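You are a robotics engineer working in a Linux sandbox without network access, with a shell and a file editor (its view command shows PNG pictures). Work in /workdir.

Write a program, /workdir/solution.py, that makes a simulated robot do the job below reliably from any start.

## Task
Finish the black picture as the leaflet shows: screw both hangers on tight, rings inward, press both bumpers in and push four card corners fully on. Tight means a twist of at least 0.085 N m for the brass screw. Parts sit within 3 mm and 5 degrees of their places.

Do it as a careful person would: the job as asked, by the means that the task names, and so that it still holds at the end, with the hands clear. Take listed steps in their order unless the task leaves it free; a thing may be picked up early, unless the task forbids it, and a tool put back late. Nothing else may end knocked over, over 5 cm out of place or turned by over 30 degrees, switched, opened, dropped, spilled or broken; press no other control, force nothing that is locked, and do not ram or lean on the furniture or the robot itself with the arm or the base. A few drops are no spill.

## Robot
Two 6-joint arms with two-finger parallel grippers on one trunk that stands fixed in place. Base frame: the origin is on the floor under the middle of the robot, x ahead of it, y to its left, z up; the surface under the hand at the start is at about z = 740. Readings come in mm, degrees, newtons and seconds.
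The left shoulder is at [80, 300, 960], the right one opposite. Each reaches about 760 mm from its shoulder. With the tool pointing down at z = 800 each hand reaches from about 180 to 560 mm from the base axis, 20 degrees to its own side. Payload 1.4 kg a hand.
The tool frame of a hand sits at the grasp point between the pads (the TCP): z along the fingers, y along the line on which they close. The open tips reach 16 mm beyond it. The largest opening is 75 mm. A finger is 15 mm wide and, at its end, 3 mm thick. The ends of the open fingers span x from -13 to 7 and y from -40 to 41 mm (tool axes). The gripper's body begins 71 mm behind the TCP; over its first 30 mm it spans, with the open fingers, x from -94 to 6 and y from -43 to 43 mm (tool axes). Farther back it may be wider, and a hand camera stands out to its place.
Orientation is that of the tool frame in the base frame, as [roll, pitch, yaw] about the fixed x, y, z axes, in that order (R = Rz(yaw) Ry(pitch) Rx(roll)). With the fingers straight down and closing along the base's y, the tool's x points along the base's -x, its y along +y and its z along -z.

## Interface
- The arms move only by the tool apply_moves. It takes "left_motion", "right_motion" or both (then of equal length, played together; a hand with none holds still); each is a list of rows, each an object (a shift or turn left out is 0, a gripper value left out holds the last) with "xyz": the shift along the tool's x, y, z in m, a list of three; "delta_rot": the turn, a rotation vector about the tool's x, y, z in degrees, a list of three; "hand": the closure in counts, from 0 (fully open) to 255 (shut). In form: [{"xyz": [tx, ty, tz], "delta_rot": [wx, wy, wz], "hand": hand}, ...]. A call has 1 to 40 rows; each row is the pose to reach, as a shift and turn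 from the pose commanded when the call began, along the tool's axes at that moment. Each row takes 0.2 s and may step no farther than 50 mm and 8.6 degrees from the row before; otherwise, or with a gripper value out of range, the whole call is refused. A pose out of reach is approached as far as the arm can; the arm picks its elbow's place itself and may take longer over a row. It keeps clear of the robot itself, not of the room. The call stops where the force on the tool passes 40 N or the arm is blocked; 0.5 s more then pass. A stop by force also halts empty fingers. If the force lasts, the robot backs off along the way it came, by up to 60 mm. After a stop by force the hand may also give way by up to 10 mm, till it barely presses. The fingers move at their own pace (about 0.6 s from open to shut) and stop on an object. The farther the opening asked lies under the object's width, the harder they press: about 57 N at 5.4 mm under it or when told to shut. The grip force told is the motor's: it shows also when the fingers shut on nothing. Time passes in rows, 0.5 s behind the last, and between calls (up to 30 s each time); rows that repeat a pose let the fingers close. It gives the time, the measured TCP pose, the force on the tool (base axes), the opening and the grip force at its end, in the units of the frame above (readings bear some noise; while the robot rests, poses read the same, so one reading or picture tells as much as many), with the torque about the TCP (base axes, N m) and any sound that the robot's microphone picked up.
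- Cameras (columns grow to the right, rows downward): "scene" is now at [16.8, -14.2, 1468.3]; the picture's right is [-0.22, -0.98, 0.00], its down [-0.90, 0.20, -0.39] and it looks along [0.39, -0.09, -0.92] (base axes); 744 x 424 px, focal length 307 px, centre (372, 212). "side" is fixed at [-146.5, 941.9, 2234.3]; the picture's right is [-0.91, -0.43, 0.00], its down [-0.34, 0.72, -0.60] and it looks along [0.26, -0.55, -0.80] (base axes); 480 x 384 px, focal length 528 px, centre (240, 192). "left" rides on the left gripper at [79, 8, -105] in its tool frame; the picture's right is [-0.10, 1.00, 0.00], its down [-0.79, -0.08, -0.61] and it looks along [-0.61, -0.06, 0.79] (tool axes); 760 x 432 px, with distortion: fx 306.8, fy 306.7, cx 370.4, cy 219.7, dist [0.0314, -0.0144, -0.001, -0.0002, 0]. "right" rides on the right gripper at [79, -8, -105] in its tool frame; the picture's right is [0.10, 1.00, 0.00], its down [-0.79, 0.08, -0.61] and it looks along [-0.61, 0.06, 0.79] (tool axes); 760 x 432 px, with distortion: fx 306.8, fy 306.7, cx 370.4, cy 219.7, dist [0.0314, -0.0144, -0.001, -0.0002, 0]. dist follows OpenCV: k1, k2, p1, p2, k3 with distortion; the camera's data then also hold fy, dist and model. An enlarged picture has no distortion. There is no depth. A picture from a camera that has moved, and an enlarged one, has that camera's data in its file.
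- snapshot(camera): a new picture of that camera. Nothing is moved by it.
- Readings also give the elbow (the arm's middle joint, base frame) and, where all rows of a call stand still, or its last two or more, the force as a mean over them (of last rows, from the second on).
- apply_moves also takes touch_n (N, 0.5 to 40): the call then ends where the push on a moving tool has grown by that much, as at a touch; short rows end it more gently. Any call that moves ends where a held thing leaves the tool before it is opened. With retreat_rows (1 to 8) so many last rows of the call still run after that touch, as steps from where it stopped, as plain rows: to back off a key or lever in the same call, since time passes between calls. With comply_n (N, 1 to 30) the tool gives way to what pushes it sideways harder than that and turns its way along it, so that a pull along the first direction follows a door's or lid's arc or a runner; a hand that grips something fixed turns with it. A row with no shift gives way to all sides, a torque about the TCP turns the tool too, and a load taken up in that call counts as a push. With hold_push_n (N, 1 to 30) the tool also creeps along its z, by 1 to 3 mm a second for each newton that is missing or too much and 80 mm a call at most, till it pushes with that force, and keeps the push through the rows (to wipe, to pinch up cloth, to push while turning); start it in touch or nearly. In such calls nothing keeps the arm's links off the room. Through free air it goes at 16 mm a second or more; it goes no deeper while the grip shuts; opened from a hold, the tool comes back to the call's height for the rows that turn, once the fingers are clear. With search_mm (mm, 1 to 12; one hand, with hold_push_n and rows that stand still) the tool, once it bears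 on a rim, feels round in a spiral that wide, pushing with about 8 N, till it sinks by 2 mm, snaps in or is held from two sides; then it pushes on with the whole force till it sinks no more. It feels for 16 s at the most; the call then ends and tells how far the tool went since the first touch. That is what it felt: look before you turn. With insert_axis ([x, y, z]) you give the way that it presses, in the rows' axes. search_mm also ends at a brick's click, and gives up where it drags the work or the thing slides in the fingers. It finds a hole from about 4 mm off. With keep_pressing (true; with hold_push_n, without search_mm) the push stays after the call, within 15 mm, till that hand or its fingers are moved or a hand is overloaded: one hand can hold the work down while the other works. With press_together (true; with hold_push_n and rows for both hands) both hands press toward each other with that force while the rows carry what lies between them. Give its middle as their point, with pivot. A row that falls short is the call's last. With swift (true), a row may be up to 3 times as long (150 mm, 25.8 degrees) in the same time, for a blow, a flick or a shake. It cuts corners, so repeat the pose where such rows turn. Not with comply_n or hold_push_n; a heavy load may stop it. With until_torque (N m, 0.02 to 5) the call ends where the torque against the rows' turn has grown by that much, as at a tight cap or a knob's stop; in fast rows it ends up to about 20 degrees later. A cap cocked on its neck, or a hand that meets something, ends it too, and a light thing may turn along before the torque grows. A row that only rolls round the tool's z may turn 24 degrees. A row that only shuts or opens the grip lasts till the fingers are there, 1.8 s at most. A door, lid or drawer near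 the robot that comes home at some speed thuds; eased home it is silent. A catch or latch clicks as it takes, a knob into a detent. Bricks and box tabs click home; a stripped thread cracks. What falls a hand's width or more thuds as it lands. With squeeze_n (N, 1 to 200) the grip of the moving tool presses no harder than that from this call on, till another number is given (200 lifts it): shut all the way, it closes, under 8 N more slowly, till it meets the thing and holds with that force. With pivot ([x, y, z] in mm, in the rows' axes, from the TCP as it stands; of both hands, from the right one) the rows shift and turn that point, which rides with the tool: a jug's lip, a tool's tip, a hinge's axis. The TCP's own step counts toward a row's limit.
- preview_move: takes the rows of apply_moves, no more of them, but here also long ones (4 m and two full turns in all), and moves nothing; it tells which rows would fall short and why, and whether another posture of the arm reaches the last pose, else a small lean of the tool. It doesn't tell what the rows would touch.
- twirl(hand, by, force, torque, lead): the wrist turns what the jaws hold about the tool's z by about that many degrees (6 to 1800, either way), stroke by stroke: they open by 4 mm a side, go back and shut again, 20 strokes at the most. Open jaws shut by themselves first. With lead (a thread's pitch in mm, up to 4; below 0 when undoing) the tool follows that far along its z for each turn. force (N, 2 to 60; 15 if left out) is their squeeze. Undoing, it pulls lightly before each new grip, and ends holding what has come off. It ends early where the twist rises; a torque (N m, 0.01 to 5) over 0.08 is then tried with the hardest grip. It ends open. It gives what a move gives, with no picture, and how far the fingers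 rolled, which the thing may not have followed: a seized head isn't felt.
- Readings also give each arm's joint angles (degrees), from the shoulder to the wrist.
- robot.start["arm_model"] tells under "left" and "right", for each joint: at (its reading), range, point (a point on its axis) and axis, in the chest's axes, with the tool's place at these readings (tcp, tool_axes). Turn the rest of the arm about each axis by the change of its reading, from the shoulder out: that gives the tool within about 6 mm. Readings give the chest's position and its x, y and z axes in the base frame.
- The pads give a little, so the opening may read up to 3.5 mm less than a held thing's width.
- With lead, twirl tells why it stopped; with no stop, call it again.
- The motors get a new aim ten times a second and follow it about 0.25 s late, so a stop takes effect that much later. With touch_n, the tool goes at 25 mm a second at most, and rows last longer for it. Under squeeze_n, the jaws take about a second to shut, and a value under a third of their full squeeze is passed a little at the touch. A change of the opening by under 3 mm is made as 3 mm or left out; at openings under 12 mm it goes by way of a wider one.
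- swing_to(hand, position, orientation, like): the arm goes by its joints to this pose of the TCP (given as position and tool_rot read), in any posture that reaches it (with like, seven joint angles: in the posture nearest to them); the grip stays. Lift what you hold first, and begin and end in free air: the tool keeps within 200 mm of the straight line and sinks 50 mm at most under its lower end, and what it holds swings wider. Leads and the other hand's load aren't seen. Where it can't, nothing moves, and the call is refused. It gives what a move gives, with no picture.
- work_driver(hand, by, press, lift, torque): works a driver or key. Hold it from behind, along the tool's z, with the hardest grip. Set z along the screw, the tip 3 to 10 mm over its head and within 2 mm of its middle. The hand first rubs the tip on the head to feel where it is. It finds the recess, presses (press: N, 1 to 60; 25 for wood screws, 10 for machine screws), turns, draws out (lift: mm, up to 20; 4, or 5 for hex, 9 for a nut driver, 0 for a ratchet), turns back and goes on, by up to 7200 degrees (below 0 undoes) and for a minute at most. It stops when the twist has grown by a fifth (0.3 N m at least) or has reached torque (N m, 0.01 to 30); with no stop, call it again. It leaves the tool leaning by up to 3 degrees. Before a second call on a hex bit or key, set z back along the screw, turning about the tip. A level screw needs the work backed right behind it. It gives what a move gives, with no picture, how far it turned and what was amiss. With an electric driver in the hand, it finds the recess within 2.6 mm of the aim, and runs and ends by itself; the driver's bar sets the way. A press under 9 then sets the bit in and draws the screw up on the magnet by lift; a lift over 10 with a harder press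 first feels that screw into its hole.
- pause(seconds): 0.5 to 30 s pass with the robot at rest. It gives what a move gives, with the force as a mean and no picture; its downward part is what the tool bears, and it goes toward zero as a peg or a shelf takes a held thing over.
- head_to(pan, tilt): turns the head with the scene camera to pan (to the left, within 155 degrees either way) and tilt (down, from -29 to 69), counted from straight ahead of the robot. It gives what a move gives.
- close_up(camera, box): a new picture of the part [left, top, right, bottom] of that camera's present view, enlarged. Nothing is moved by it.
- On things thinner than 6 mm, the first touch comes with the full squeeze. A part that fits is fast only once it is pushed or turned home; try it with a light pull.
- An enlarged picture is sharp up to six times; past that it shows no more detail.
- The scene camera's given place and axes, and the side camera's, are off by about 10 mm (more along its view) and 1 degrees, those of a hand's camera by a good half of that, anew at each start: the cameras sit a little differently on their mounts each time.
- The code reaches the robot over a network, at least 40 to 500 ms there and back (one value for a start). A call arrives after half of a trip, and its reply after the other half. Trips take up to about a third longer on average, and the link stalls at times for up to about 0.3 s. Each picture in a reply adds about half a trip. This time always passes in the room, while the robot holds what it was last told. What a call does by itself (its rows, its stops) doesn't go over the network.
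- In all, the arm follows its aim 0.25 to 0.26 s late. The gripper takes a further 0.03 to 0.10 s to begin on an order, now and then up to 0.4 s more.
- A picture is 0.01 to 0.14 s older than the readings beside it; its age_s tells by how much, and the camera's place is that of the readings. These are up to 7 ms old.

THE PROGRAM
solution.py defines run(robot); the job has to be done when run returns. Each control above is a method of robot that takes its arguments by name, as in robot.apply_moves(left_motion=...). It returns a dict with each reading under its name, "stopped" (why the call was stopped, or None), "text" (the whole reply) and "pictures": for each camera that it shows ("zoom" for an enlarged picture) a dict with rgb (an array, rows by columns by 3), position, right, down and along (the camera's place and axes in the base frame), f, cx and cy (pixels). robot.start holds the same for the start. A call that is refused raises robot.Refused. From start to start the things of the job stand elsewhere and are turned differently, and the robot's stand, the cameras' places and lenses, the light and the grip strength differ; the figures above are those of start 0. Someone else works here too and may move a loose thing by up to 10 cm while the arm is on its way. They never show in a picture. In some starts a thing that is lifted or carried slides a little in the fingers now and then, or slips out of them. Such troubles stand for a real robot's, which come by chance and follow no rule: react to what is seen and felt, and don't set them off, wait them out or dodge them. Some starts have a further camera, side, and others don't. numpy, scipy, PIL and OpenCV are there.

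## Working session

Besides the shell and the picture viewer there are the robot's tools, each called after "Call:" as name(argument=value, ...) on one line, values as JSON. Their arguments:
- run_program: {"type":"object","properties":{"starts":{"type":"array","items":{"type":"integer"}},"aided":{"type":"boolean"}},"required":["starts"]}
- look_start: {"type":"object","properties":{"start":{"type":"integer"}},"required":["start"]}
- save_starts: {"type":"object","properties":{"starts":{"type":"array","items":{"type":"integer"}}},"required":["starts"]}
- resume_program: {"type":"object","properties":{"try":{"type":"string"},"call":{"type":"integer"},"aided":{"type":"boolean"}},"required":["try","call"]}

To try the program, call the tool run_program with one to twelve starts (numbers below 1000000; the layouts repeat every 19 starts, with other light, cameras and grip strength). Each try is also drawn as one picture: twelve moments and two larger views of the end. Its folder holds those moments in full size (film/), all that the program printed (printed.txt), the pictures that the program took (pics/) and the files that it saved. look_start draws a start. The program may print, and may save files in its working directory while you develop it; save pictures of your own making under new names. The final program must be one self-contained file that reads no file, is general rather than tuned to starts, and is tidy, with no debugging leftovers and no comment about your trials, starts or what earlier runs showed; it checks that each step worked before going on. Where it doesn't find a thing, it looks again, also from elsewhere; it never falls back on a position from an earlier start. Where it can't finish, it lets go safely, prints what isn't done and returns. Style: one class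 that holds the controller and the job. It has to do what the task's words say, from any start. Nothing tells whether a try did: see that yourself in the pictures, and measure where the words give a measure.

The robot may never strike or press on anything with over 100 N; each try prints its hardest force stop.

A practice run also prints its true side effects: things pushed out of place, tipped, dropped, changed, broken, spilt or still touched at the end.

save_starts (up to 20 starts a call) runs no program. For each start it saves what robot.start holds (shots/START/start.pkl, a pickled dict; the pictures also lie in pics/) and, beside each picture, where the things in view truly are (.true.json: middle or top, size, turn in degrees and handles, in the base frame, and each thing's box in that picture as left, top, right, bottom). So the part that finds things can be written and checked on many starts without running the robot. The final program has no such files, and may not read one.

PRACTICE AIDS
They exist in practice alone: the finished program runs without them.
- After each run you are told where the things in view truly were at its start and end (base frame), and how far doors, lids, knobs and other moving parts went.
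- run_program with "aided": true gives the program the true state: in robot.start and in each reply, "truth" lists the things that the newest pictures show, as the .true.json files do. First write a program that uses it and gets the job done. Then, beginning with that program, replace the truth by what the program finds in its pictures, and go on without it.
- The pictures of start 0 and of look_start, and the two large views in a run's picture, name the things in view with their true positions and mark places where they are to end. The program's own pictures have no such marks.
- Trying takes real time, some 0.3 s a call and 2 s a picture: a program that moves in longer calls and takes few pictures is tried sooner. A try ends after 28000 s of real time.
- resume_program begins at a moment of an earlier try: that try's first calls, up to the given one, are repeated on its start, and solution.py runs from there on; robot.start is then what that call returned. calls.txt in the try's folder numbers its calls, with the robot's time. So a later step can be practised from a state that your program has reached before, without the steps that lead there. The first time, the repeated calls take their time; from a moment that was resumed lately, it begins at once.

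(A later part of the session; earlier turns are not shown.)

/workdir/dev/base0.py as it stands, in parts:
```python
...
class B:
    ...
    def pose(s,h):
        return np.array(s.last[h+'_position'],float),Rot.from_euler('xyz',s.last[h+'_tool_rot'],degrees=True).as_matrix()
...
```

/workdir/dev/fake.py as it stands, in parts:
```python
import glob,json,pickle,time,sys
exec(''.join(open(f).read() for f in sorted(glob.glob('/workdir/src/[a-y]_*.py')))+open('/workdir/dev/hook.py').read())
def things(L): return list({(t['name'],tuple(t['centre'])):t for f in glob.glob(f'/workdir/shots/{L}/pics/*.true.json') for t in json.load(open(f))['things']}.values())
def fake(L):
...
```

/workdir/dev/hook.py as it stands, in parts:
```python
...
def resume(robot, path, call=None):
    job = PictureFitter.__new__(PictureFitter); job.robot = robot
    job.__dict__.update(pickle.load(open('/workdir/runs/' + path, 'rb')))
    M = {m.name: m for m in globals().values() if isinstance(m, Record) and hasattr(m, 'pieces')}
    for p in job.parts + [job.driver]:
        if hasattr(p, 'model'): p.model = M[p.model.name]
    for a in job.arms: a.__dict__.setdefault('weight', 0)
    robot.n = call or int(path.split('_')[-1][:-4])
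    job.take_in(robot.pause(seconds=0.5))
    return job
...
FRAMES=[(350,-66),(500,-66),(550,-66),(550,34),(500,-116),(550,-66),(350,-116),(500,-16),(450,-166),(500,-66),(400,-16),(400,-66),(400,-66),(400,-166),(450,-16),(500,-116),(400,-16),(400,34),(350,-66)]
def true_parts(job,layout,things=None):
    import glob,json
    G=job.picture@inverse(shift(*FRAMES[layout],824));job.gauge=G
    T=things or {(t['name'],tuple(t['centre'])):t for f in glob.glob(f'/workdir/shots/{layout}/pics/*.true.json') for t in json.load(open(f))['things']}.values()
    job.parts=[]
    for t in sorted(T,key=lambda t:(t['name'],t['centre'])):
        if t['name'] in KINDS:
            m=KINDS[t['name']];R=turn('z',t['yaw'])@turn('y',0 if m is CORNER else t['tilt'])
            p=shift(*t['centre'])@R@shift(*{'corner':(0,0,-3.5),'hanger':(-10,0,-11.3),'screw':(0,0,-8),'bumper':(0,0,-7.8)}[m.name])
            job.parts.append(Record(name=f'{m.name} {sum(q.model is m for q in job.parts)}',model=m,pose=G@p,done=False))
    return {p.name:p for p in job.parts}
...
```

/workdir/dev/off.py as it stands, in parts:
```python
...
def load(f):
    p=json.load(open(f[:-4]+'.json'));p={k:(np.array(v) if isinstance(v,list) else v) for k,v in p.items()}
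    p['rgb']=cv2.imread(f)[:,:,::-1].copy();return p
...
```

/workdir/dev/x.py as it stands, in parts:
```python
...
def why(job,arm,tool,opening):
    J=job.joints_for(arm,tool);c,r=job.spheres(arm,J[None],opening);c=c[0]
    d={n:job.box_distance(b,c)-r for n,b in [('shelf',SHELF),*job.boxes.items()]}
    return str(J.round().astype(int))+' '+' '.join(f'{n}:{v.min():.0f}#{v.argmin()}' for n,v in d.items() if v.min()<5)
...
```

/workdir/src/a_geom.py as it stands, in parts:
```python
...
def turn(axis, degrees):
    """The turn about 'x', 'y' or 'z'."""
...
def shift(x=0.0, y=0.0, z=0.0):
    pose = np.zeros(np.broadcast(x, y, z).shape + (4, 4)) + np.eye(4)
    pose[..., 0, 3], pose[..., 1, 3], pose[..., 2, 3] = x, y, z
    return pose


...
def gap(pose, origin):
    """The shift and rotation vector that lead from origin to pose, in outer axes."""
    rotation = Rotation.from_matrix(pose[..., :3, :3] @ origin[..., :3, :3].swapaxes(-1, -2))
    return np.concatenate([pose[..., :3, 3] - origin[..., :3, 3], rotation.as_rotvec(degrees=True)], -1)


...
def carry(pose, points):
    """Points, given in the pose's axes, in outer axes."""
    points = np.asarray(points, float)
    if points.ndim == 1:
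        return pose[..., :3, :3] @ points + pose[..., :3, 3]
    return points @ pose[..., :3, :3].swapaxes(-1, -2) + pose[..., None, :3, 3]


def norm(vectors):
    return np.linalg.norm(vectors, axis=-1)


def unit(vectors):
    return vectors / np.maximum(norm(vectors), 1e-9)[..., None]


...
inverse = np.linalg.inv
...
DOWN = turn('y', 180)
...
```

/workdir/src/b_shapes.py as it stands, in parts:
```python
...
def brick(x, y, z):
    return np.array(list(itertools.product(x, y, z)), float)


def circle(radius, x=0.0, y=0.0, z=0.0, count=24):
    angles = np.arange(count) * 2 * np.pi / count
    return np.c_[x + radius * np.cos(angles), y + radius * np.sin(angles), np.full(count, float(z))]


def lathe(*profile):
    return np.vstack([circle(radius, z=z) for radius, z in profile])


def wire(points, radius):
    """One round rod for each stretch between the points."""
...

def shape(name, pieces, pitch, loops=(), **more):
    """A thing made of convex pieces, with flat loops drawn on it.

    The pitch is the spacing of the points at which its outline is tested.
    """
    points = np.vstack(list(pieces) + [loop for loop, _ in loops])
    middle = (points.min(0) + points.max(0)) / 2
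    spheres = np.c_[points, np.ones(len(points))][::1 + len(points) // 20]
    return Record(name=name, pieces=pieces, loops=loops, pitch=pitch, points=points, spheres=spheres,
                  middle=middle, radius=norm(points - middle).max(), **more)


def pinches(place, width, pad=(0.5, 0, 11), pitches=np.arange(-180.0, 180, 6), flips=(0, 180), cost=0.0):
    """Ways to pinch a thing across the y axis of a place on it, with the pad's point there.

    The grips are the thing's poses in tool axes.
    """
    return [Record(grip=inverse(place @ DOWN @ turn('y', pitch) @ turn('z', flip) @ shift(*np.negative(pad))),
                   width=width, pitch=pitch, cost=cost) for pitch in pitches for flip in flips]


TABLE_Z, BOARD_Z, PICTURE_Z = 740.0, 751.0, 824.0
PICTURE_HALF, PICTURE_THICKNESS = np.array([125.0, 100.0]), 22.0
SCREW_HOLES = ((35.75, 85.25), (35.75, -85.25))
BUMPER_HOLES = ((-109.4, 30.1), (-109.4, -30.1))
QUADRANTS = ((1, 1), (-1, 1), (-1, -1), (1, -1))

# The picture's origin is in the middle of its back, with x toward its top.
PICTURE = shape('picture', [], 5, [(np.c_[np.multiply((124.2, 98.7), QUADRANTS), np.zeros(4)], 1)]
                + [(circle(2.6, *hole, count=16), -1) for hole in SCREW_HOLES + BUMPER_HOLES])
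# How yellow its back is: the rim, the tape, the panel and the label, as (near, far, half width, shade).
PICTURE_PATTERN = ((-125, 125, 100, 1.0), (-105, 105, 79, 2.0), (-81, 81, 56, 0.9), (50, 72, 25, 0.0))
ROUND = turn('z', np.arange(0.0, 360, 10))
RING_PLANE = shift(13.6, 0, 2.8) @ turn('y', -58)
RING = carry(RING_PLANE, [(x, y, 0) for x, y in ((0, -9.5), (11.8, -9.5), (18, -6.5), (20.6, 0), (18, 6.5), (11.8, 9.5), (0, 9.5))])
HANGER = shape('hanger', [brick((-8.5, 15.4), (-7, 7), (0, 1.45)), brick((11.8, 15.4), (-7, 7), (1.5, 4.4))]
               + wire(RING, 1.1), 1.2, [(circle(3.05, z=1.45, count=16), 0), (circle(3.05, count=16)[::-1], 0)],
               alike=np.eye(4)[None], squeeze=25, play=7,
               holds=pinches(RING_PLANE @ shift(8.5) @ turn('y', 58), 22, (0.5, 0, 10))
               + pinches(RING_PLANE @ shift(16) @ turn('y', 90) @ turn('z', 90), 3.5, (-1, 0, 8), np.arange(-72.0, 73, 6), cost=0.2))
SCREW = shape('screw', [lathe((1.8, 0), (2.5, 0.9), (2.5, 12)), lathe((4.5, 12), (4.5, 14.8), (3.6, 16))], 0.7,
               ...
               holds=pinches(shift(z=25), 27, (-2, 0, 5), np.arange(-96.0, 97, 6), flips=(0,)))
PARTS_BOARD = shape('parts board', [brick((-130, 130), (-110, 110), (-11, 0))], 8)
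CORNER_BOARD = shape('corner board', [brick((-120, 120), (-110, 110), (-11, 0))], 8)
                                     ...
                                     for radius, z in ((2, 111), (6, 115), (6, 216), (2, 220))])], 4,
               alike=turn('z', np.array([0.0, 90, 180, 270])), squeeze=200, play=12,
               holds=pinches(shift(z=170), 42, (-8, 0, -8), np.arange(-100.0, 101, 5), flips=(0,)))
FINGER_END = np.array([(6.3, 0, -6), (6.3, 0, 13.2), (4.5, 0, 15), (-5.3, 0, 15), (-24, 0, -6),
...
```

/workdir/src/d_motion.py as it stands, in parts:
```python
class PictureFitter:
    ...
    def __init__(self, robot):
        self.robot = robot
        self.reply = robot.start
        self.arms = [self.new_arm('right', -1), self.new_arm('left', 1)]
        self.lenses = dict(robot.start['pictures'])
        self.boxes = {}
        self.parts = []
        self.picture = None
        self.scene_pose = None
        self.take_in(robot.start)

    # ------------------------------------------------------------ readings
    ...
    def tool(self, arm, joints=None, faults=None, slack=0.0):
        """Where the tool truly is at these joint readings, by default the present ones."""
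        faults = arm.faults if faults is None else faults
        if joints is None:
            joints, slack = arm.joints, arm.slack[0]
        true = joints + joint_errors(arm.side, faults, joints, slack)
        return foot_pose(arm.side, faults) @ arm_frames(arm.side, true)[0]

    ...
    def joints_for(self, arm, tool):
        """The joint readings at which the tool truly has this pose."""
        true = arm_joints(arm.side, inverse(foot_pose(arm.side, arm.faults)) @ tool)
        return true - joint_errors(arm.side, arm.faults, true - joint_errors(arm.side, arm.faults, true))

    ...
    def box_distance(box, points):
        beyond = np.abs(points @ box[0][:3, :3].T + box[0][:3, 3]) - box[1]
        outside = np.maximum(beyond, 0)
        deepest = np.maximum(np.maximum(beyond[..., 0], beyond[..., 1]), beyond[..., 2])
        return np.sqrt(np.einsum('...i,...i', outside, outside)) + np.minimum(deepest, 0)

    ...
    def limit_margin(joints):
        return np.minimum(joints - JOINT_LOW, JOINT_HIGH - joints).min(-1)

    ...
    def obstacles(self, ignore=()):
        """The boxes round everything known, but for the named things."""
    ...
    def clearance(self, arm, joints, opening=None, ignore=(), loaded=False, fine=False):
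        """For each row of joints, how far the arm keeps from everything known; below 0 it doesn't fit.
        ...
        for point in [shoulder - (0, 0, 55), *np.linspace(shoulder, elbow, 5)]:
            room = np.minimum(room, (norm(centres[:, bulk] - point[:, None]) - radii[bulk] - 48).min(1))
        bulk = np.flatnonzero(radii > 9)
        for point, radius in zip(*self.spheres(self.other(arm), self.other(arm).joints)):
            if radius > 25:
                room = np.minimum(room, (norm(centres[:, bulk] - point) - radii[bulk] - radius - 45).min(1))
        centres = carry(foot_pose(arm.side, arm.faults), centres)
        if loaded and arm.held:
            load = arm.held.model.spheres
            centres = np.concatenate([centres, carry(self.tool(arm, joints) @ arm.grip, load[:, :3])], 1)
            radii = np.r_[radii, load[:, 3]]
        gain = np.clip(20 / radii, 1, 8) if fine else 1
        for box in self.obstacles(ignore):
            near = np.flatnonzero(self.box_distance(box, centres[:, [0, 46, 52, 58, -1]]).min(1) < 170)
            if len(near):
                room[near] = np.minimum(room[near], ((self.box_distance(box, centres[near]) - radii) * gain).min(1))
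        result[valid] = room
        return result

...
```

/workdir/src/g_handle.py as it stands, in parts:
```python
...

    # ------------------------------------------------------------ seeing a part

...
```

```bash
cd /workdir && cp -r src /tmp/src_old && python3 - <<'E'
s=open('src/b_shapes.py').read()
a=s.index("def shape(");b=s.index("PARTS_BOARD =")
new='''def shape(name, pieces, pitch, loops=(), **more):
    """A thing made of convex pieces, with flat loops drawn on it.

    The pitch is the spacing of the points at which its outline is tested.
    """
    points = np.vstack(list(pieces) + [loop for loop, _ in loops])
    middle = (points.min(0) + points.max(0)) / 2
    few = points[np.unique((points @ brick(*[(-1, 0.01, 1.02)] * 3).T).argmax(0))]
    return Record(name=name, pieces=pieces, loops=loops, pitch=pitch, points=points, few=few,
                  middle=middle, radius=norm(points - middle).max(), **more)


def pinches(place, width, pad, pitches, squeeze, flips=(0, 180)):
    """Ways to pinch a thing across the y axis of a place on it, with the pad's point there.

    The grips are the thing's poses in tool axes.
    """
    return [Record(grip=inverse(place @ DOWN @ turn('y', pitch) @ turn('z', flip) @ shift(*np.negative(pad))),
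                   width=width, squeeze=squeeze, pitch=pitch) for pitch in pitches for flip in flips]


def resting(model, *turns):
    """The poses in which the thing, so turned, stands on the origin."""
    turns = np.array(turns)
    x, y, _ = carry(turns, model.middle).T
    return shift(-x, -y, -carry(turns, model.points)[..., 2].min(1)) @ turns


TABLE_Z, BOARD_Z, PICTURE_Z = 740.0, 751.0, 824.0
PICTURE_HALF, PICTURE_THICKNESS = np.array([125.0, 100.0]), 22.0
SCREW_HOLES = ((35.75, 85.25), (35.75, -85.25))
BUMPER_HOLES = ((-109.4, 30.1), (-109.4, -30.1))
QUADRANTS = ((1, 1), (-1, 1), (-1, -1), (1, -1))
UPRIGHT, ROUND, ALL_ROUND = np.eye(4), turn('z', np.arange(0.0, 360, 10)), np.arange(-180.0, 180, 5)

# The picture's origin is in the middle of its back, with x toward its top.
PICTURE = shape('picture', [], 5, [(np.c_[np.multiply((124.2, 98.7), QUADRANTS), np.zeros(4)], 1)]
                + [(circle(2.6, *hole, count=16), -1) for hole in SCREW_HOLES + BUMPER_HOLES])
# How yellow its back is: the rim, the tape, the panel and the label, as (near, far, half width, shade).
PICTURE_PATTERN = ((-125, 125, 100, 1.0), (-105, 105, 79, 2.0), (-81, 81, 56, 0.9), (50, 72, 25, 0.0))

# Of each part: the turns that leave it alike, the play of the open fingers round it, its holds, the ways in
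# which it may rest (the first is nearest to how it is fitted) and the tilts from which it may drop into a rest.
RING_PLANE = shift(13.6, 0, 2.8) @ turn('y', -58)
RING = carry(RING_PLANE, [(x, y, 0) for x, y in ((0, -9.5), (11.8, -9.5), (18, -6.5), (20.6, 0),
                                                 (18, 6.5), (11.8, 9.5), (0, 9.5))])
HANGER = shape('hanger', [brick((-8.5, 15.4), (-7, 7), (0, 1.45)), brick((11.8, 15.4), (-7, 7), (1.5, 4.4))]
               + wire(RING, 1.1), 1.2, [(circle(3.05, z=1.45, count=16), 0), (circle(3.05, count=16)[::-1], 0)],
               alike=UPRIGHT[None], play=6, tilts=[UPRIGHT],
               holds=pinches(RING_PLANE @ shift(8.5) @ turn('y', 58), 21.2, (0.5, 0, 10), ALL_ROUND, 25)
               + pinches(shift(-1, 0, 0.7), 14, (0, 0, 12), ALL_ROUND, 25))
HANGER.rests = resting(HANGER, UPRIGHT, turn('y', 63), turn('y', 210), turn('x', 80), turn('x', -80))

SCREW = shape('screw', [lathe((1.8, 0), (2.5, 0.9), (2.5, 12)), lathe((4.5, 12), (4.5, 14.8), (3.6, 16))], 0.7,
              [(circle(2.85, z=16, count=16), 0)], alike=ROUND, play=6, tilts=[UPRIGHT],
              holds=pinches(shift(z=13.4), 9, (0, 0, 11.5), ALL_ROUND, 25, (0,)))
SCREW.rests = resting(SCREW, UPRIGHT, turn('y', 80), turn('y', 180))

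BUMPER = shape('bumper', [lathe((1, 0), (2.4, 2.4), (2.4, 6)), lathe((7.5, 6), (7.5, 13), (5.3, 15.6))], 1,
               [(circle(5.3, z=15.6, count=16), 0)], alike=ROUND, play=6, tilts=turn('y', np.array([0.0, 14, -14])),
               holds=pinches(shift(z=10.3), 15, (0, 0, 12), ALL_ROUND, 25, (0,)))
BUMPER.rests = resting(BUMPER, UPRIGHT, turn('y', 90), turn('y', 180), turn('y', 43))

# A corner stands on its mouth with its tip along z. It is held by its faces or, very gently, by a wall's ends.
CORNER_FACE = np.array([(x, 13.55, z) for x, z in ((-34.2, 0), (-36.8, 3.6), (0, 40.3), (36.8, 3.6), (34.2, 0))])
CORNER_FACES = [CORNER_FACE, CORNER_FACE * (-1, -1, 1)]
CORNER_TIP, CORNER_DEPTH = np.array([0, 0, 40.3]), 37.8
CORNER = shape('corner', [np.vstack(CORNER_FACES)], 2, [(face, 0) for face in CORNER_FACES],
               alike=turn('z', np.array([0.0, 180])), play=6,
               tilts=[UPRIGHT] + [turn('y', way) @ turn('x', -28) @ turn('y', -way) for way in (0, 110, -110)],
               holds=pinches(shift(z=31), 27, (0, 0, 11), np.arange(-50.0, 51, 10), 18, (0,))
               + pinches(shift(25, 0, 7), 27, (0, 0, 11), np.arange(80.0, 151, 10), 10)
               + [hold for wall in (45, -45) for hold in pinches(
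                   shift(z=3.55) @ turn('y', wall) @ shift(0, 2, 23) @ turn('y', -90) @ turn('x', -90),
                   52, (0, 0, 4), np.arange(-65.0, 66, 5), 9)])
CORNER.rests = resting(CORNER, turn('x', 90), UPRIGHT, turn('y', 135))

'''
s=s[:a]+new+s[b:]
s=s.replace("""alike=turn('z', np.array([0.0, 90, 180, 270])), squeeze=200, play=12,
               holds=pinches(shift(z=170), 42, (-8, 0, -8), np.arange(-100.0, 101, 5), flips=(0,)))""","""alike=turn('z', np.array([0.0, 90, 180, 270])), play=12,
               holds=pinches(shift(z=170), 42, (-8, 0, -8), np.arange(-100.0, 101, 5), 200, (0,)))""")
open('src/b_shapes.py','w').write(s)
s=open('src/d_motion.py').read()
s=s.replace("""            load = arm.held.model.spheres
            centres = np.concatenate([centres, carry(self.tool(arm, joints) @ arm.grip, load[:, :3])], 1)
            radii = np.r_[radii, load[:, 3]]""","""            load = arm.held.model.few
            centres = np.concatenate([centres, carry(self.tool(arm, joints) @ arm.grip, load)], 1)
            radii = np.r_[radii, np.ones(len(load))]""")
open('src/d_motion.py','w').write(s)
E
cat > src/g_plan.py <<'E'
    # ------------------------------------------------------------ choosing a hold

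    def ease(self, arm, tools, opening, ignore=()):
        """How well the arm can take each tool pose: below 0 not at all, from about 1 on with room to spare."""
        joints = self.joints_for(arm, tools)
        least = np.minimum(self.limit_margin(joints) - 2, (joints[:, 2] - 24) * 0.6) / 12
        valid = least > -0.15
        least[valid] = np.minimum(least[valid], self.clearance(arm, joints[valid], opening, ignore, fine=True) / 10)
        strain = 0.08 * (joints[:, 4] / 70)**2 + 0.04 * (joints[:, 5] / 120)**2 + 0.15 * (1 + tools[:, 2, 2])
        return np.minimum(least, 1 + 0.1 * np.clip(least, 0, 2.5) - strain)

    @staticmethod
    def backed(tools, distance):
        """The tool poses drawn back from the work, upward and along the fingers."""
        way = unit((0, 0, 1) - 0.6 * tools[..., :3, 2])
        way = unit(way - (way * tools[..., :3, 1]).sum(-1, keepdims=True) * tools[..., :3, 1])
        return shift(*np.moveaxis(way * distance, -1, 0)) @ tools

    def hold_ease(self, arm, part, poses, holds, alike=None, play=None):
        """For each pose of the part and each hold, the best ease and its tool pose."""
        alike = part.model.alike if alike is None else alike
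        play = part.model.play if play is None else play
        tools = np.reshape(poses, (-1, 1, 1, 4, 4)) @ alike @ inverse(np.array([hold.grip for hold in holds]))[:, None]
        widths, ease = np.array([hold.width for hold in holds])[:, None], np.full(tools.shape[:3], -1.0)
        for width in np.unique(widths):
            some = (widths == width) & (tools[..., 2, 2] < -0.2)
            ease[some] = self.ease(arm, tools[some], width + 2 * play, (part.name,))
            some &= ease > 0
            ease[some] = np.minimum(ease[some], self.ease(arm, self.backed(tools[some], 25), width + 2 * play, (part.name,)))
        return ease.max(2), np.take_along_axis(tools, ease.argmax(2)[..., None, None, None], 2)[:, :, 0]

    def best_moves(self, part, anchors, costs, poses):
        """For each of the poses, the best way to carry the part between it and one of the anchor poses."""
        moves = [Record(merit=-1.0)] * len(poses)
        for arm in self.arms:
            ease, anchor_tools = self.hold_ease(arm, part, anchors, part.model.holds)
            ease = np.minimum(ease, 1.3) * (1 - np.reshape(costs, (-1, 1)))
            usable = np.flatnonzero(ease.max(0) > 0.05)
            if len(usable) == 0:
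                continue
            far_ease, tools = self.hold_ease(arm, part, poses, [part.model.holds[k] for k in usable])
            merit = np.minimum(ease.max(0)[usable], far_ease) * 0.8 + (ease.max(0)[usable] + far_ease) * 0.1
            merit[far_ease < 0.05] = -1
            merit *= 1 - min(0.5, 0.2 * part.setbacks) * self.random.random(merit.shape)
            for index, best in enumerate(merit.argmax(1)):
                if merit[index, best] > max(0, moves[index].merit):
                    anchor = ease[:, usable[best]].argmax()
                    moves[index] = Record(merit=merit[index, best], arm=arm, hold=part.model.holds[usable[best]],
                                          poses=(anchors[anchor], poses[index]),
                                          tools=(anchor_tools[anchor, usable[best]], tools[index, best]))
        return moves

    def free_places(self, part, rest):
        """Poses in which the part could wait on the picture's back, so resting."""
        model, yaws = part.model, np.arange(0.0, 360, 20)
        reach = PICTURE_HALF - max(20, 0.62 * model.radius)
        spots = [(-1, 0), (-0.4, 0), (0.3, 0), (-0.5, 1), (-0.5, -1), (-1, 1), (-1, -1), (1, 1), (1, -1)]
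        if len(model.alike) > 4:
            spots, yaws = spots[1:5], yaws[::2] if abs(rest[2, 2]) < 0.99 else yaws[:1]
        poses = np.vstack([self.picture @ shift(*reach * spot) @ turn('z', yaws) @ rest for spot in spots])
        body = carry(poses, ((model.few[:, None] + model.few) / 2).reshape(-1, 3))
        room = [self.box_distance(box, body).min(1) for box in self.obstacles((part.name, *self.boxes))]
        return poses[np.min(room, 0) > 9] if room else poses

    def next_move(self, part, goals, costs):
        """The move that takes the part to one of the goal poses or, where no hold serves both, toward it."""
        model = part.model
        direct = self.best_moves(part, goals, costs, [part.pose])[0]
        if direct.merit > 0:
            direct.poses, direct.tools, direct.rest = direct.poses[::-1], direct.tools[::-1], None
        if direct.merit > (0.45 if part.relays < 2 else 0):
            return direct
        choices = [(direct.merit + 0.3 * np.sign(direct.merit), direct)]
        for rest in model.rests[:1 if len(model.alike) < 4 else 2][int(model is BUMPER and part.pose[2, 2] < -0.5):]:
            places = self.free_places(part, rest)
            onward = np.array([move.merit for move in self.best_moves(part, goals, costs, places)])
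            for promising in (True, False):
                some = np.argsort(-onward)[:min(30, (onward > 0).sum())] if promising else np.argsort(
                    norm(carry(inverse(self.picture) @ places, model.middle) - (-50, 0, 0)))[:18]
                if len(some) == 0 or (not promising and max(choice[0] for choice in choices) > 0.3):
                    continue
                for tilt, height in itertools.product(model.tilts, (0, 5) if model is HANGER else (0,)):
                    drops = places[some] @ shift(*model.middle) @ tilt @ shift(*-model.middle)
                    drops = shift(z=PICTURE_Z + height - carry(drops, model.points)[..., 2].min(1)) @ drops
                    for index, move in zip(some, self.best_moves(part, [part.pose], [0], drops)):
                        if move.merit > 0:
                            move.rest = places[index]
                            merit = min(move.merit, onward[index]) if promising else 0.25 * move.merit
                            choices.append((merit * (1 if np.trace(tilt) > 3.999 and not height else 0.8), move))
        return max(choices, key=lambda choice: choice[0])[1]

E
python3 - <<'E'
s=open('/workdir/src/g_handle.py').read()
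open('/workdir/src/h_handle.py','w').write(s[s.index("    # ------------------------------------------------------------ seeing a part"):])
import os;os.remove('/workdir/src/g_handle.py')
s=open('/workdir/src/d_motion.py').read()
s=s.replace("        self.scene_pose = None\n        self.take_in","        self.scene_pose = None\n        self.random = np.random.default_rng(0)\n        self.take_in")
open('/workdir/src/d_motion.py','w').write(s)
s=open('/workdir/dev/hook.py').read()
s=s.replace("pose=G@p,done=False","pose=G@p,done=False,setbacks=0,relays=0")
s=s.replace("    for a in job.arms: a.__dict__.setdefault('weight', 0)","    for a in job.arms: a.__dict__.setdefault('weight', 0)\n    job.__dict__.setdefault('random',np.random.default_rng(0))")
open('/workdir/dev/hook.py','w').write(s)
E
cat >> src/b_shapes.py <<'E'


def corner_seat(quadrant):
    """The pose of a fitted corner in the picture's axes."""
    return (shift(*PICTURE_HALF * quadrant, -PICTURE_THICKNESS / 2) @ turn('z', np.degrees(np.arctan2(*quadrant[::-1])))
            @ turn('y', 90) @ turn('z', 90) @ shift(z=-CORNER_DEPTH))


def corner_entries():
    """Poses, from its seat, in which a corner hangs partly on; and how much worse each is than straight and deep."""
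    poses, costs = [], []
    for skew, aside, depth in itertools.product((0, 12, -12, 24, -24), (0, 8, -8, 16, -16), (16, 19, 23)):
        widest = max(depth * np.tan(np.radians(45 + sign * skew)) + sign * aside for sign in (1, -1))
        if abs(aside) + depth < CORNER_DEPTH - 3 and widest < 33:
            poses.append(shift(z=CORNER_DEPTH) @ turn('y', skew) @ shift(-aside, 0, -depth))
            costs.append(0.01 * abs(skew) + 0.005 * abs(aside) + 0.03 * (23 - depth))
    return np.array(poses), np.array(costs)


E
cat > dev/t24.py <<'E'
exec(open('/workdir/dev/fake.py').read())
EN,EC=corner_entries();print(len(EN))
def slots(job):
    for h in SCREW_HOLES: yield HANGER,(job.picture@shift(*h)@turn('z',-90*np.sign(h[1]))),None
    for h in SCREW_HOLES: yield SCREW,(job.picture@shift(*h,-1)),None
    for h in BUMPER_HOLES: yield BUMPER,(job.picture@shift(*h,-4)),None
    for q in ((1,1),(1,-1),(-1,1),(-1,-1)): yield CORNER,job.picture@corner_seat(q),1
for L in map(int,sys.argv[1:]):
    job=fake(L);print(L,FRAMES[L])
    for m,G,c in slots(job):
        C=[p for p in job.parts if p.model is m and not p.done]
        if not C: continue
        p=C[0];s=f'   {p.name}:';t=time.time()
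        for k in range(4):
            mv=job.next_move(p,*((G@EN,EC) if c else ([G],[0])))
            if mv.merit<=0: s+=' STUCK';break
            s+=f' {mv.arm.name[0]} w{mv.hold.width:.0f} p{mv.hold.pitch:.0f} {mv.merit:.2f}'
            if mv.rest is None:
                if c: s+=str((gap(inverse(G)@mv.poses[1],np.eye(4))[[0,2,4]]).round())
                break
            p.pose=mv.rest;p.relays+=1;s+=' '+str(carry(inverse(job.picture)@p.pose,m.middle)[:2].round().astype(int))+' >'
        p.pose=G;p.done=True;print(s,f'({time.time()-t:.1f}s)')
E
python3 dev/t24.py 0 2 3
```

```text
27
0 (350, -66)
   hanger 0: r w21 p20 1.15 [-42   0] > l w21 p-15 1.24 (0.5s)
   hanger 1: r w21 p-35 0.85 (0.0s)
   screw 0: r w9 p-15 1.24 (0.2s)
   screw 1: r w9 p30 1.13 (0.1s)
   bumper 0: r w15 p-165 0.35 [-42   0] > r w15 p-75 0.94 [-42   0] > r w15 p0 1.21 (2.4s)
   bumper 1: r w15 p-25 0.69 (0.1s)
   corner 0: l w27 p10 1.08 [-49  74] > l w52 p-15 1.07[-8. 15.  0.] (1.0s)
   corner 1: l w27 p0 0.31 [-49  74] > r w52 p-10 1.16[ 8. 15.  0.] (1.1s)
   corner 2: l w27 p-10 1.09 [-49  74] > r w52 p-5 1.08[-8. 15.  0.] (1.3s)
   corner 3: l w27 p-30 1.01 [30  0] > l w52 p-20 1.07[ 8. 15.  0.] (1.2s)
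2 (550, -66)
   hanger 0: STUCK (0.2s)
   hanger 1: r w21 p-15 1.22 [-52 -80] > r w21 p-65 0.53 (0.2s)
   screw 0: r w9 p-35 0.66 (0.1s)
   screw 1: r w9 p-40 1.19 (0.1s)
   bumper 0: r w15 p-10 1.16 (0.1s)
   bumper 1: r w15 p-40 1.15 [-52 -80] > r w15 p-10 1.15 (0.9s)
   corner 0: l w27 p-10 1.09 [-39   0] > l w52 p40 1.21 [-39   0] > l w52 p40 1.21 [-39   0] > l w52 p40 1.21 [-39   0] > (1.1s)
   corner 1: l w27 p-10 1.09 [-39   0] > l w52 p40 1.21 [-39   0] > l w52 p40 1.21 [-39   0] > l w52 p40 1.21 [-39   0] > (1.1s)
   corner 2: l w27 p-40 1.12 [-99  74] > r w52 p-20 1.07[-8. 15.  0.] (0.9s)
   corner 3: l w27 p-40 1.14 [-99 -74] > r w52 p45 1.07[-8. 15.  0.] (0.9s)
3 (550, 34)
   hanger 0: r w21 p-25 1.18 [-105  -80] > l w21 p-70 0.93 (0.2s)
   hanger 1: r w21 p-15 0.99 [-105  -80] > r w21 p-65 0.96 (0.2s)
   screw 0: STUCK (0.6s)
   screw 1: r w9 p-45 1.20 (0.1s)
   bumper 0: r w15 p-20 0.90 (0.1s)
   bumper 1: r w15 p-165 0.35 [-42   0] > l w15 p-70 1.10 [-52  80] > l w15 p-10 1.15 (2.3s)
   corner 0: l w27 p0 1.08 [-39   0] > l w52 p40 1.21 [-39   0] > l w52 p40 1.21 [-39   0] > l w52 p40 1.21 [-39   0] > (1.1s)
   corner 1: l w27 p0 1.08 [-39   0] > l w52 p40 1.21 [-39   0] > l w52 p40 1.21 [-39   0] > l w52 p40 1.21 [-39   0] > (1.1s)
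   corner 2: l w27 p-20 1.12 [-49  74] > l w52 p35 1.08[-8. 15.  0.] (1.0s)
   corner 3: l w27 p-30 1.14 [-99 -74] > r w52 p45 1.06[-8. 15.  0.] (1.0s)
```

```bash
cd /workdir && cat > dev/t25.py <<'E'
exec(open('/workdir/dev/fake.py').read());exec(open('/workdir/dev/x.py').read())
EN,EC=corner_entries()
for L in (1,2,3,5,7):
    job=fake(L);print(L);p=[p for p in job.parts if p.model is CORNER][0];job.parts=[p]
    for q in ((1,1),(1,-1)):
        G=job.picture@corner_seat(q)
        for arm in job.arms:
            e,t=job.hold_ease(arm,p,G@EN,CORNER.holds)
            for k in np.argsort(-e.max(0))[:3]:
                i=e[:,k].argmax();h=CORNER.holds[k]
                if e[i,k]>-.9: print('  ',q,arm.name,e[i,k].round(2),k,h.width,h.pitch,gap(EN[i],np.eye(4))[[0,2,4]].round(),why(job,arm,t[i,k],h.width+12),'relay',job.hold_ease(arm,p,job.free_places(p,CORNER.rests[0]),[h])[0].max().round(2))
E
python3 dev/t25.py
```

```text
1
   (1, 1) right -0.21 89 52 -45.0 [-3. 22. 12.] [ 32  79  20  36 -14 -15] picture:-13#51 cradle across:-3#51 relay 1.21
   (1, 1) right -0.24 31 52 -55.0 [ -3.  14. -12.] [23 81 19 38 42 39] picture:-36#51 cradle along:-14#51 relay 1.19
   (1, 1) right -0.71 59 52 15.0 [ 11.  24. -12.] [ 38  83  13  94 -10  39] picture:-20#32 cradle along:-25#3 cradle across:-19#29 relay 1.2
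   (1, 1) left 0.94 72 52 45.0 [12. 19. 12.] [-17  66  44  43 -38 -52] picture:1#20 relay 1.21
   (1, 1) left 0.82 74 52 50.0 [12. 19. 12.] [-16  63  52  34 -43 -51] picture:1#20 relay 1.2
   (1, 1) left 0.73 80 52 65.0 [12. 19. 12.] [-12  59  70   8 -56 -43] picture:1#20 relay 1.16
   (1, -1) right 1.08 39 52 -35.0 [ 8. 22.  0.] [ 16  62  51  32  -9 -13] picture:4#9 relay 1.21
   (1, -1) right 1.05 119 52 30.0 [-12.  19. -12.] [  -1   65   51   57   30 -103] picture:3#18 relay 1.14
   (1, -1) right 1.04 121 52 35.0 [-12.  19. -12.] [  -2   65   53   54   35 -102] picture:3#18 relay 1.13
   (1, -1) left -0.71 113 52 15.0 [ 4. 20. 12.] [-44  84  13  95   8 -33] picture:-20#13 cradle along:-4#35 cradle across:-2#17 relay 1.16
   (1, -1) left -0.71 59 52 15.0 [ 0. 19.  0.] [-34  84  13  95  -8  34] picture:-20#31 cradle along:-1#35 cradle across:-0#35 relay 1.17
   (1, -1) left -0.72 115 52 20.0 [-12.  19. -12.] [-48  84  13  94  16 -52] picture:-20#13 cradle along:-8#14 relay 1.16
2
   (1, 1) right -0.42 83 52 -60.0 [ 0. 19.  0.] [ 33  85  17  20 -28 -18] picture:-24#51 cradle across:-40#51 relay 1.17
   (1, 1) right -0.71 61 52 20.0 [16. 22.  0.] [ 38  84  13  94 -16  51] picture:-18#32 cradle along:-26#8 cradle across:4#35 relay 1.17
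   (1, 1) right -0.72 69 52 40.0 [ 8. 17. 24.] [ 42  87  13  93 -38  67] picture:-25#35 cradle along:-19#20 cradle across:-10#18 relay 1.12
   (1, 1) left 0.64 80 52 65.0 [12. 19. 12.] [-11  75  37  26 -56 -44] picture:1#20 relay 1.16
   (1, 1) left -0.17 87 52 -50.0 [ 8. 22.  0.] [-27  80  21  31  21  18] picture:-21#51 cradle across:-15#51 relay 1.2
   (1, 1) left -0.24 78 52 60.0 [12. 19. 12.] [-12  82  19  42 -52 -48] picture:1#20 relay 1.17
   (1, -1) right -0.1 37 52 -40.0 [ -4.  20. -12.] [ 15  73  29  39 -17 -22] picture:-1#51 relay 1.21
   (1, -1) right -0.16 119 52 30.0 [ -8.  17. -24.] [   1   70   41   54   27 -118] picture:-9#18 relay 1.14
   (1, -1) right -0.17 117 52 25.0 [ -8.  17. -24.] [   2   74   31   63   22 -118] picture:-8#18 relay 1.15
   (1, -1) left -0.71 59 52 15.0 [ 8. 22.  0.] [-32  84  13  95  -8  31] picture:-17#31 relay 1.12
   (1, -1) left -0.71 113 52 15.0 [-11.  24.  12.] [-43  84  13  94   9 -34] picture:-18#13 cradle along:2#35 relay 1.11
   (1, -1) left -0.72 61 52 20.0 [ 8. 17. 24.] [-29  84  13  94 -16  51] picture:-20#31 relay 1.13
3
   (1, 1) right -0.71 115 52 20.0 [ -8.  17. -24.] [ 27  84  13  94  15 -49] picture:-21#13 cradle along:-1#12 cradle across:2#17 relay 1.13
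   (1, 1) right -0.71 59 52 15.0 [ 11.  24. -12.] [41 84 13 94 -9 36] picture:-19#31 cradle along:-5#35 relay 1.16
   (1, 1) right -0.71 63 52 25.0 [-11.  24.  12.] [ 43  85  13  94 -21  56] picture:-21#31 cradle along:-10#35 relay 1.15
   (1, 1) left 0.24 79 52 65.0 [12. 19. 12.] [  2  87  29  44 -64 112] picture:1#0 relay -0.2
   (1, 1) left 0.19 80 52 65.0 [12. 19. 12.] [ -1  77  31  44 -62 -61] picture:1#20 relay 1.16
   (1, 1) left -0.1 77 52 60.0 [12. 19. 12.] [  2  88  22  52 -59 109] picture:1#0 relay -0.03
   (1, -1) right -0.17 33 52 -50.0 [ -4.  18. -12.] [ 26  80  21  35 -28 -27] picture:-25#51 cradle across:-15#51 relay 1.2
   (1, -1) right -0.2 35 52 -45.0 [-4. 19. 12.] [23 80 20 34 -8 -8] picture:-7#6 cradle across:-1#51 relay 1.21
   (1, -1) right -0.2 134 52 65.0 [-12.  19. -12.] [ 8 74 38 30 58 49] picture:1#2 relay 1.16
   (1, -1) left -0.23 27 52 -65.0 [ 11.  24. -12.] [-33  86  19   9  19   9] picture:-12#51 cradle across:-34#51 relay 1.16
   (1, -1) left -0.36 29 52 -60.0 [ -3.  14. -12.] [-34  85  18  17  19  11] picture:-24#51 cradle across:-40#51 relay 1.17
   (1, -1) left -0.71 59 52 15.0 [12. 19. 12.] [-24  84  13  94  -9  35] picture:-21#31 cradle along:-24#24 cradle across:-2#35 relay 1.19
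5
   (1, 1) right -0.42 83 52 -60.0 [ 0. 19.  0.] [ 33  85  17  20 -28 -18] picture:-24#51 cradle across:-40#51 relay 1.17
   (1, 1) right -0.71 61 52 20.0 [16. 22.  0.] [ 38  84  13  94 -16  51] picture:-18#32 cradle along:-26#8 cradle across:4#35 relay 1.17
   (1, 1) right -0.72 69 52 40.0 [ 8. 17. 24.] [ 42  87  13  93 -38  67] picture:-25#35 cradle along:-19#20 cradle across:-10#18 relay 1.12
   (1, 1) left 0.64 80 52 65.0 [12. 19. 12.] [-11  75  37  26 -56 -44] picture:1#20 relay 1.16
   (1, 1) left -0.17 87 52 -50.0 [ 8. 22.  0.] [-27  80  21  31  21  18] picture:-21#51 cradle across:-15#51 relay 1.2
   (1, 1) left -0.24 78 52 60.0 [12. 19. 12.] [-12  82  19  42 -52 -48] picture:1#20 relay 1.17
   (1, -1) right -0.1 37 52 -40.0 [ -4.  20. -12.] [ 15  73  29  39 -17 -22] picture:-1#51 relay 1.21
   (1, -1) right -0.16 119 52 30.0 [ -8.  17. -24.] [   1   70   41   54   27 -118] picture:-9#18 relay 1.14
   (1, -1) right -0.17 117 52 25.0 [ -8.  17. -24.] [   2   74   31   63   22 -118] picture:-8#18 relay 1.15
   (1, -1) left -0.71 59 52 15.0 [ 8. 22.  0.] [-32  84  13  95  -8  31] picture:-17#31 relay 1.12
   (1, -1) left -0.71 113 52 15.0 [-11.  24.  12.] [-43  84  13  94   9 -34] picture:-18#13 cradle along:2#35 relay 1.11
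   (1, -1) left -0.72 61 52 20.0 [ 8. 17. 24.] [-29  84  13  94 -16  51] picture:-20#31 relay 1.13
7
   (1, 1) right -0.17 27 52 -65.0 [  3.  22. -12.] [27 85 21 20 45 28] picture:-12#51 cradle along:-27#51 relay 1.16
   (1, 1) right -0.35 81 52 -65.0 [ -4.  18. -12.] [ 41  86  18  23 -47 -30] picture:-12#51 cradle across:-39#51 relay 1.16
   (1, 1) right -0.71 59 52 15.0 [ 11.  24. -12.] [41 83 13 94 -9 36] picture:-19#14 cradle along:-22#11 cradle across:-13#32 relay 1.19
   (1, 1) left 0.94 72 52 45.0 [12. 19. 12.] [-12  63  50  44 -40 -58] picture:1#20 relay 1.21
   (1, 1) left 0.82 74 52 50.0 [12. 19. 12.] [-10  61  56  37 -45 -57] picture:1#20 relay 1.2
   (1, 1) left 0.73 80 52 65.0 [12. 19. 12.] [ -7  58  70  15 -59 -51] picture:1#20 relay 1.16
   (1, -1) right 0.94 126 52 45.0 [-12.  19. -12.] [ 8 62 51 46 42 62] picture:1#2 relay 1.21
   (1, -1) right 0.7 124 52 40.0 [-12.  19. -12.] [10 64 45 52 37 63] picture:1#5 relay 1.21
   (1, -1) right 0.63 39 52 -35.0 [ 8. 22.  0.] [ 21  69  37  40 -12 -17] picture:4#9 relay 1.21
   (1, -1) left -0.57 29 52 -60.0 [  3.  22. -12.] [-40  86  15  20  24  15] picture:-24#51 cradle across:-40#51 relay 1.17
   (1, -1) left -0.71 113 52 15.0 [-4. 19. 12.] [-42  83  13  95   9 -35] picture:-20#13 cradle along:-14#32 cradle across:-6#14 relay 1.19
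   (1, -1) left -0.72 59 52 15.0 [12. 19. 12.] [-29  83  13  94 -10  40] picture:-19#31 cradle along:-16#27 cradle across:-11#32 relay 1.17
```

```bash
cd /workdir && python3 - <<'E'
s=open('src/b_shapes.py').read()
s=s.replace("itertools.product((0, 12, -12, 24, -24), (0, 8, -8, 16, -16), (16, 19, 23))","itertools.product((0, 9, -9, 17, -17, 25, -25), (0, 8, -8, 15, -15, 19, -19), (15, 19, 23))")
s=s.replace("""               + [hold for wall in (45, -45) for hold in pinches(
                   shift(z=3.55) @ turn('y', wall) @ shift(0, 2, 23) @ turn('y', -90) @ turn('x', -90),
                   52, (0, 0, 4), np.arange(-65.0, 66, 5), 9)])""","""               + [hold for wall in (45, -45) for pitch in np.arange(-40.0, 71, 5) for hold in pinches(
                   shift(z=3.55) @ turn('y', wall) @ shift(0, 2, 23) @ turn('y', -90) @ turn('x', -90),
                   52, (0, 0, np.interp(pitch, (20, 60), (4, 10))), [pitch], 9)])""")
open('src/b_shapes.py','w').write(s)
E
sed -i 's/>-.9:/>0:/; s/(1,2,3,5,7)/(1,2,3)/' dev/t25.py; python3 dev/t25.py
```

```text
1
   (1, 1) left 1.13 68 52 60.0 [14. 18. 17.] [-14  55  74   8 -48 -40] picture:3#20 relay 1.17
   (1, 1) left 1.1 66 52 55.0 [14. 18. 17.] [-15  56  69  17 -44 -43] picture:2#20 relay 1.19
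   (1, 1) left 1.06 64 52 50.0 [14. 18. 17.] [-16  58  63  25 -40 -45] picture:2#20 relay 1.2
   (1, -1) right 1.08 29 52 -35.0 [15. 23.  0.] [ 16  64  46  35  -9 -13]  relay 1.21
   (1, -1) right 1.02 105 52 40.0 [-12.  17.  -9.] [ -3  69  48  57  40 -98] picture:4#18 relay 1.17
   (1, -1) right 1.01 103 52 35.0 [-16.  20.  -9.] [ -3  68  46  60  35 -98]  relay 1.19
2
   (1, 1) left 1.0 70 52 65.0 [14. 18. 17.] [-11  67  54  11 -53 -38] picture:4#20 relay 1.16
   (1, 1) left 0.99 68 52 60.0 [14. 18. 17.] [-12  69  47  23 -49 -42] picture:3#20 relay 1.17
   (1, 1) left 0.6 66 52 55.0 [14. 18. 17.] [-13  73  36  34 -45 -44] picture:2#20 relay 1.19
   (1, -1) right 0.58 107 52 45.0 [-14.  18. -17.] [  -4   76   36   53   44 -109] picture:2#18 relay 1.08
   (1, -1) right 0.45 112 52 55.0 [-14.  18. -17.] [ 0 72 36 49 52 62] picture:2#2 relay 1.19
   (1, -1) right 0.41 116 52 65.0 [-10.  19. -17.] [-2 69 47 34 61 58] picture:2#2 relay 1.16
3
   (1, 1) left 0.98 70 52 65.0 [14. 18. 17.] [ -1  66  54  25 -60 -52] picture:4#20 relay 1.16
   (1, 1) left 0.98 68 52 60.0 [14. 18. 17.] [ -2  68  47  34 -55 -55] picture:3#20 relay 1.17
   (1, 1) left 0.7 66 52 55.0 [14. 18. 17.] [ -3  70  40  43 -50 -57] picture:2#20 relay 1.19
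   (1, -1) right 0.32 112 52 55.0 [-10.  19. -17.] [10 72 36 37 47 48] picture:1#2 relay 1.19
```

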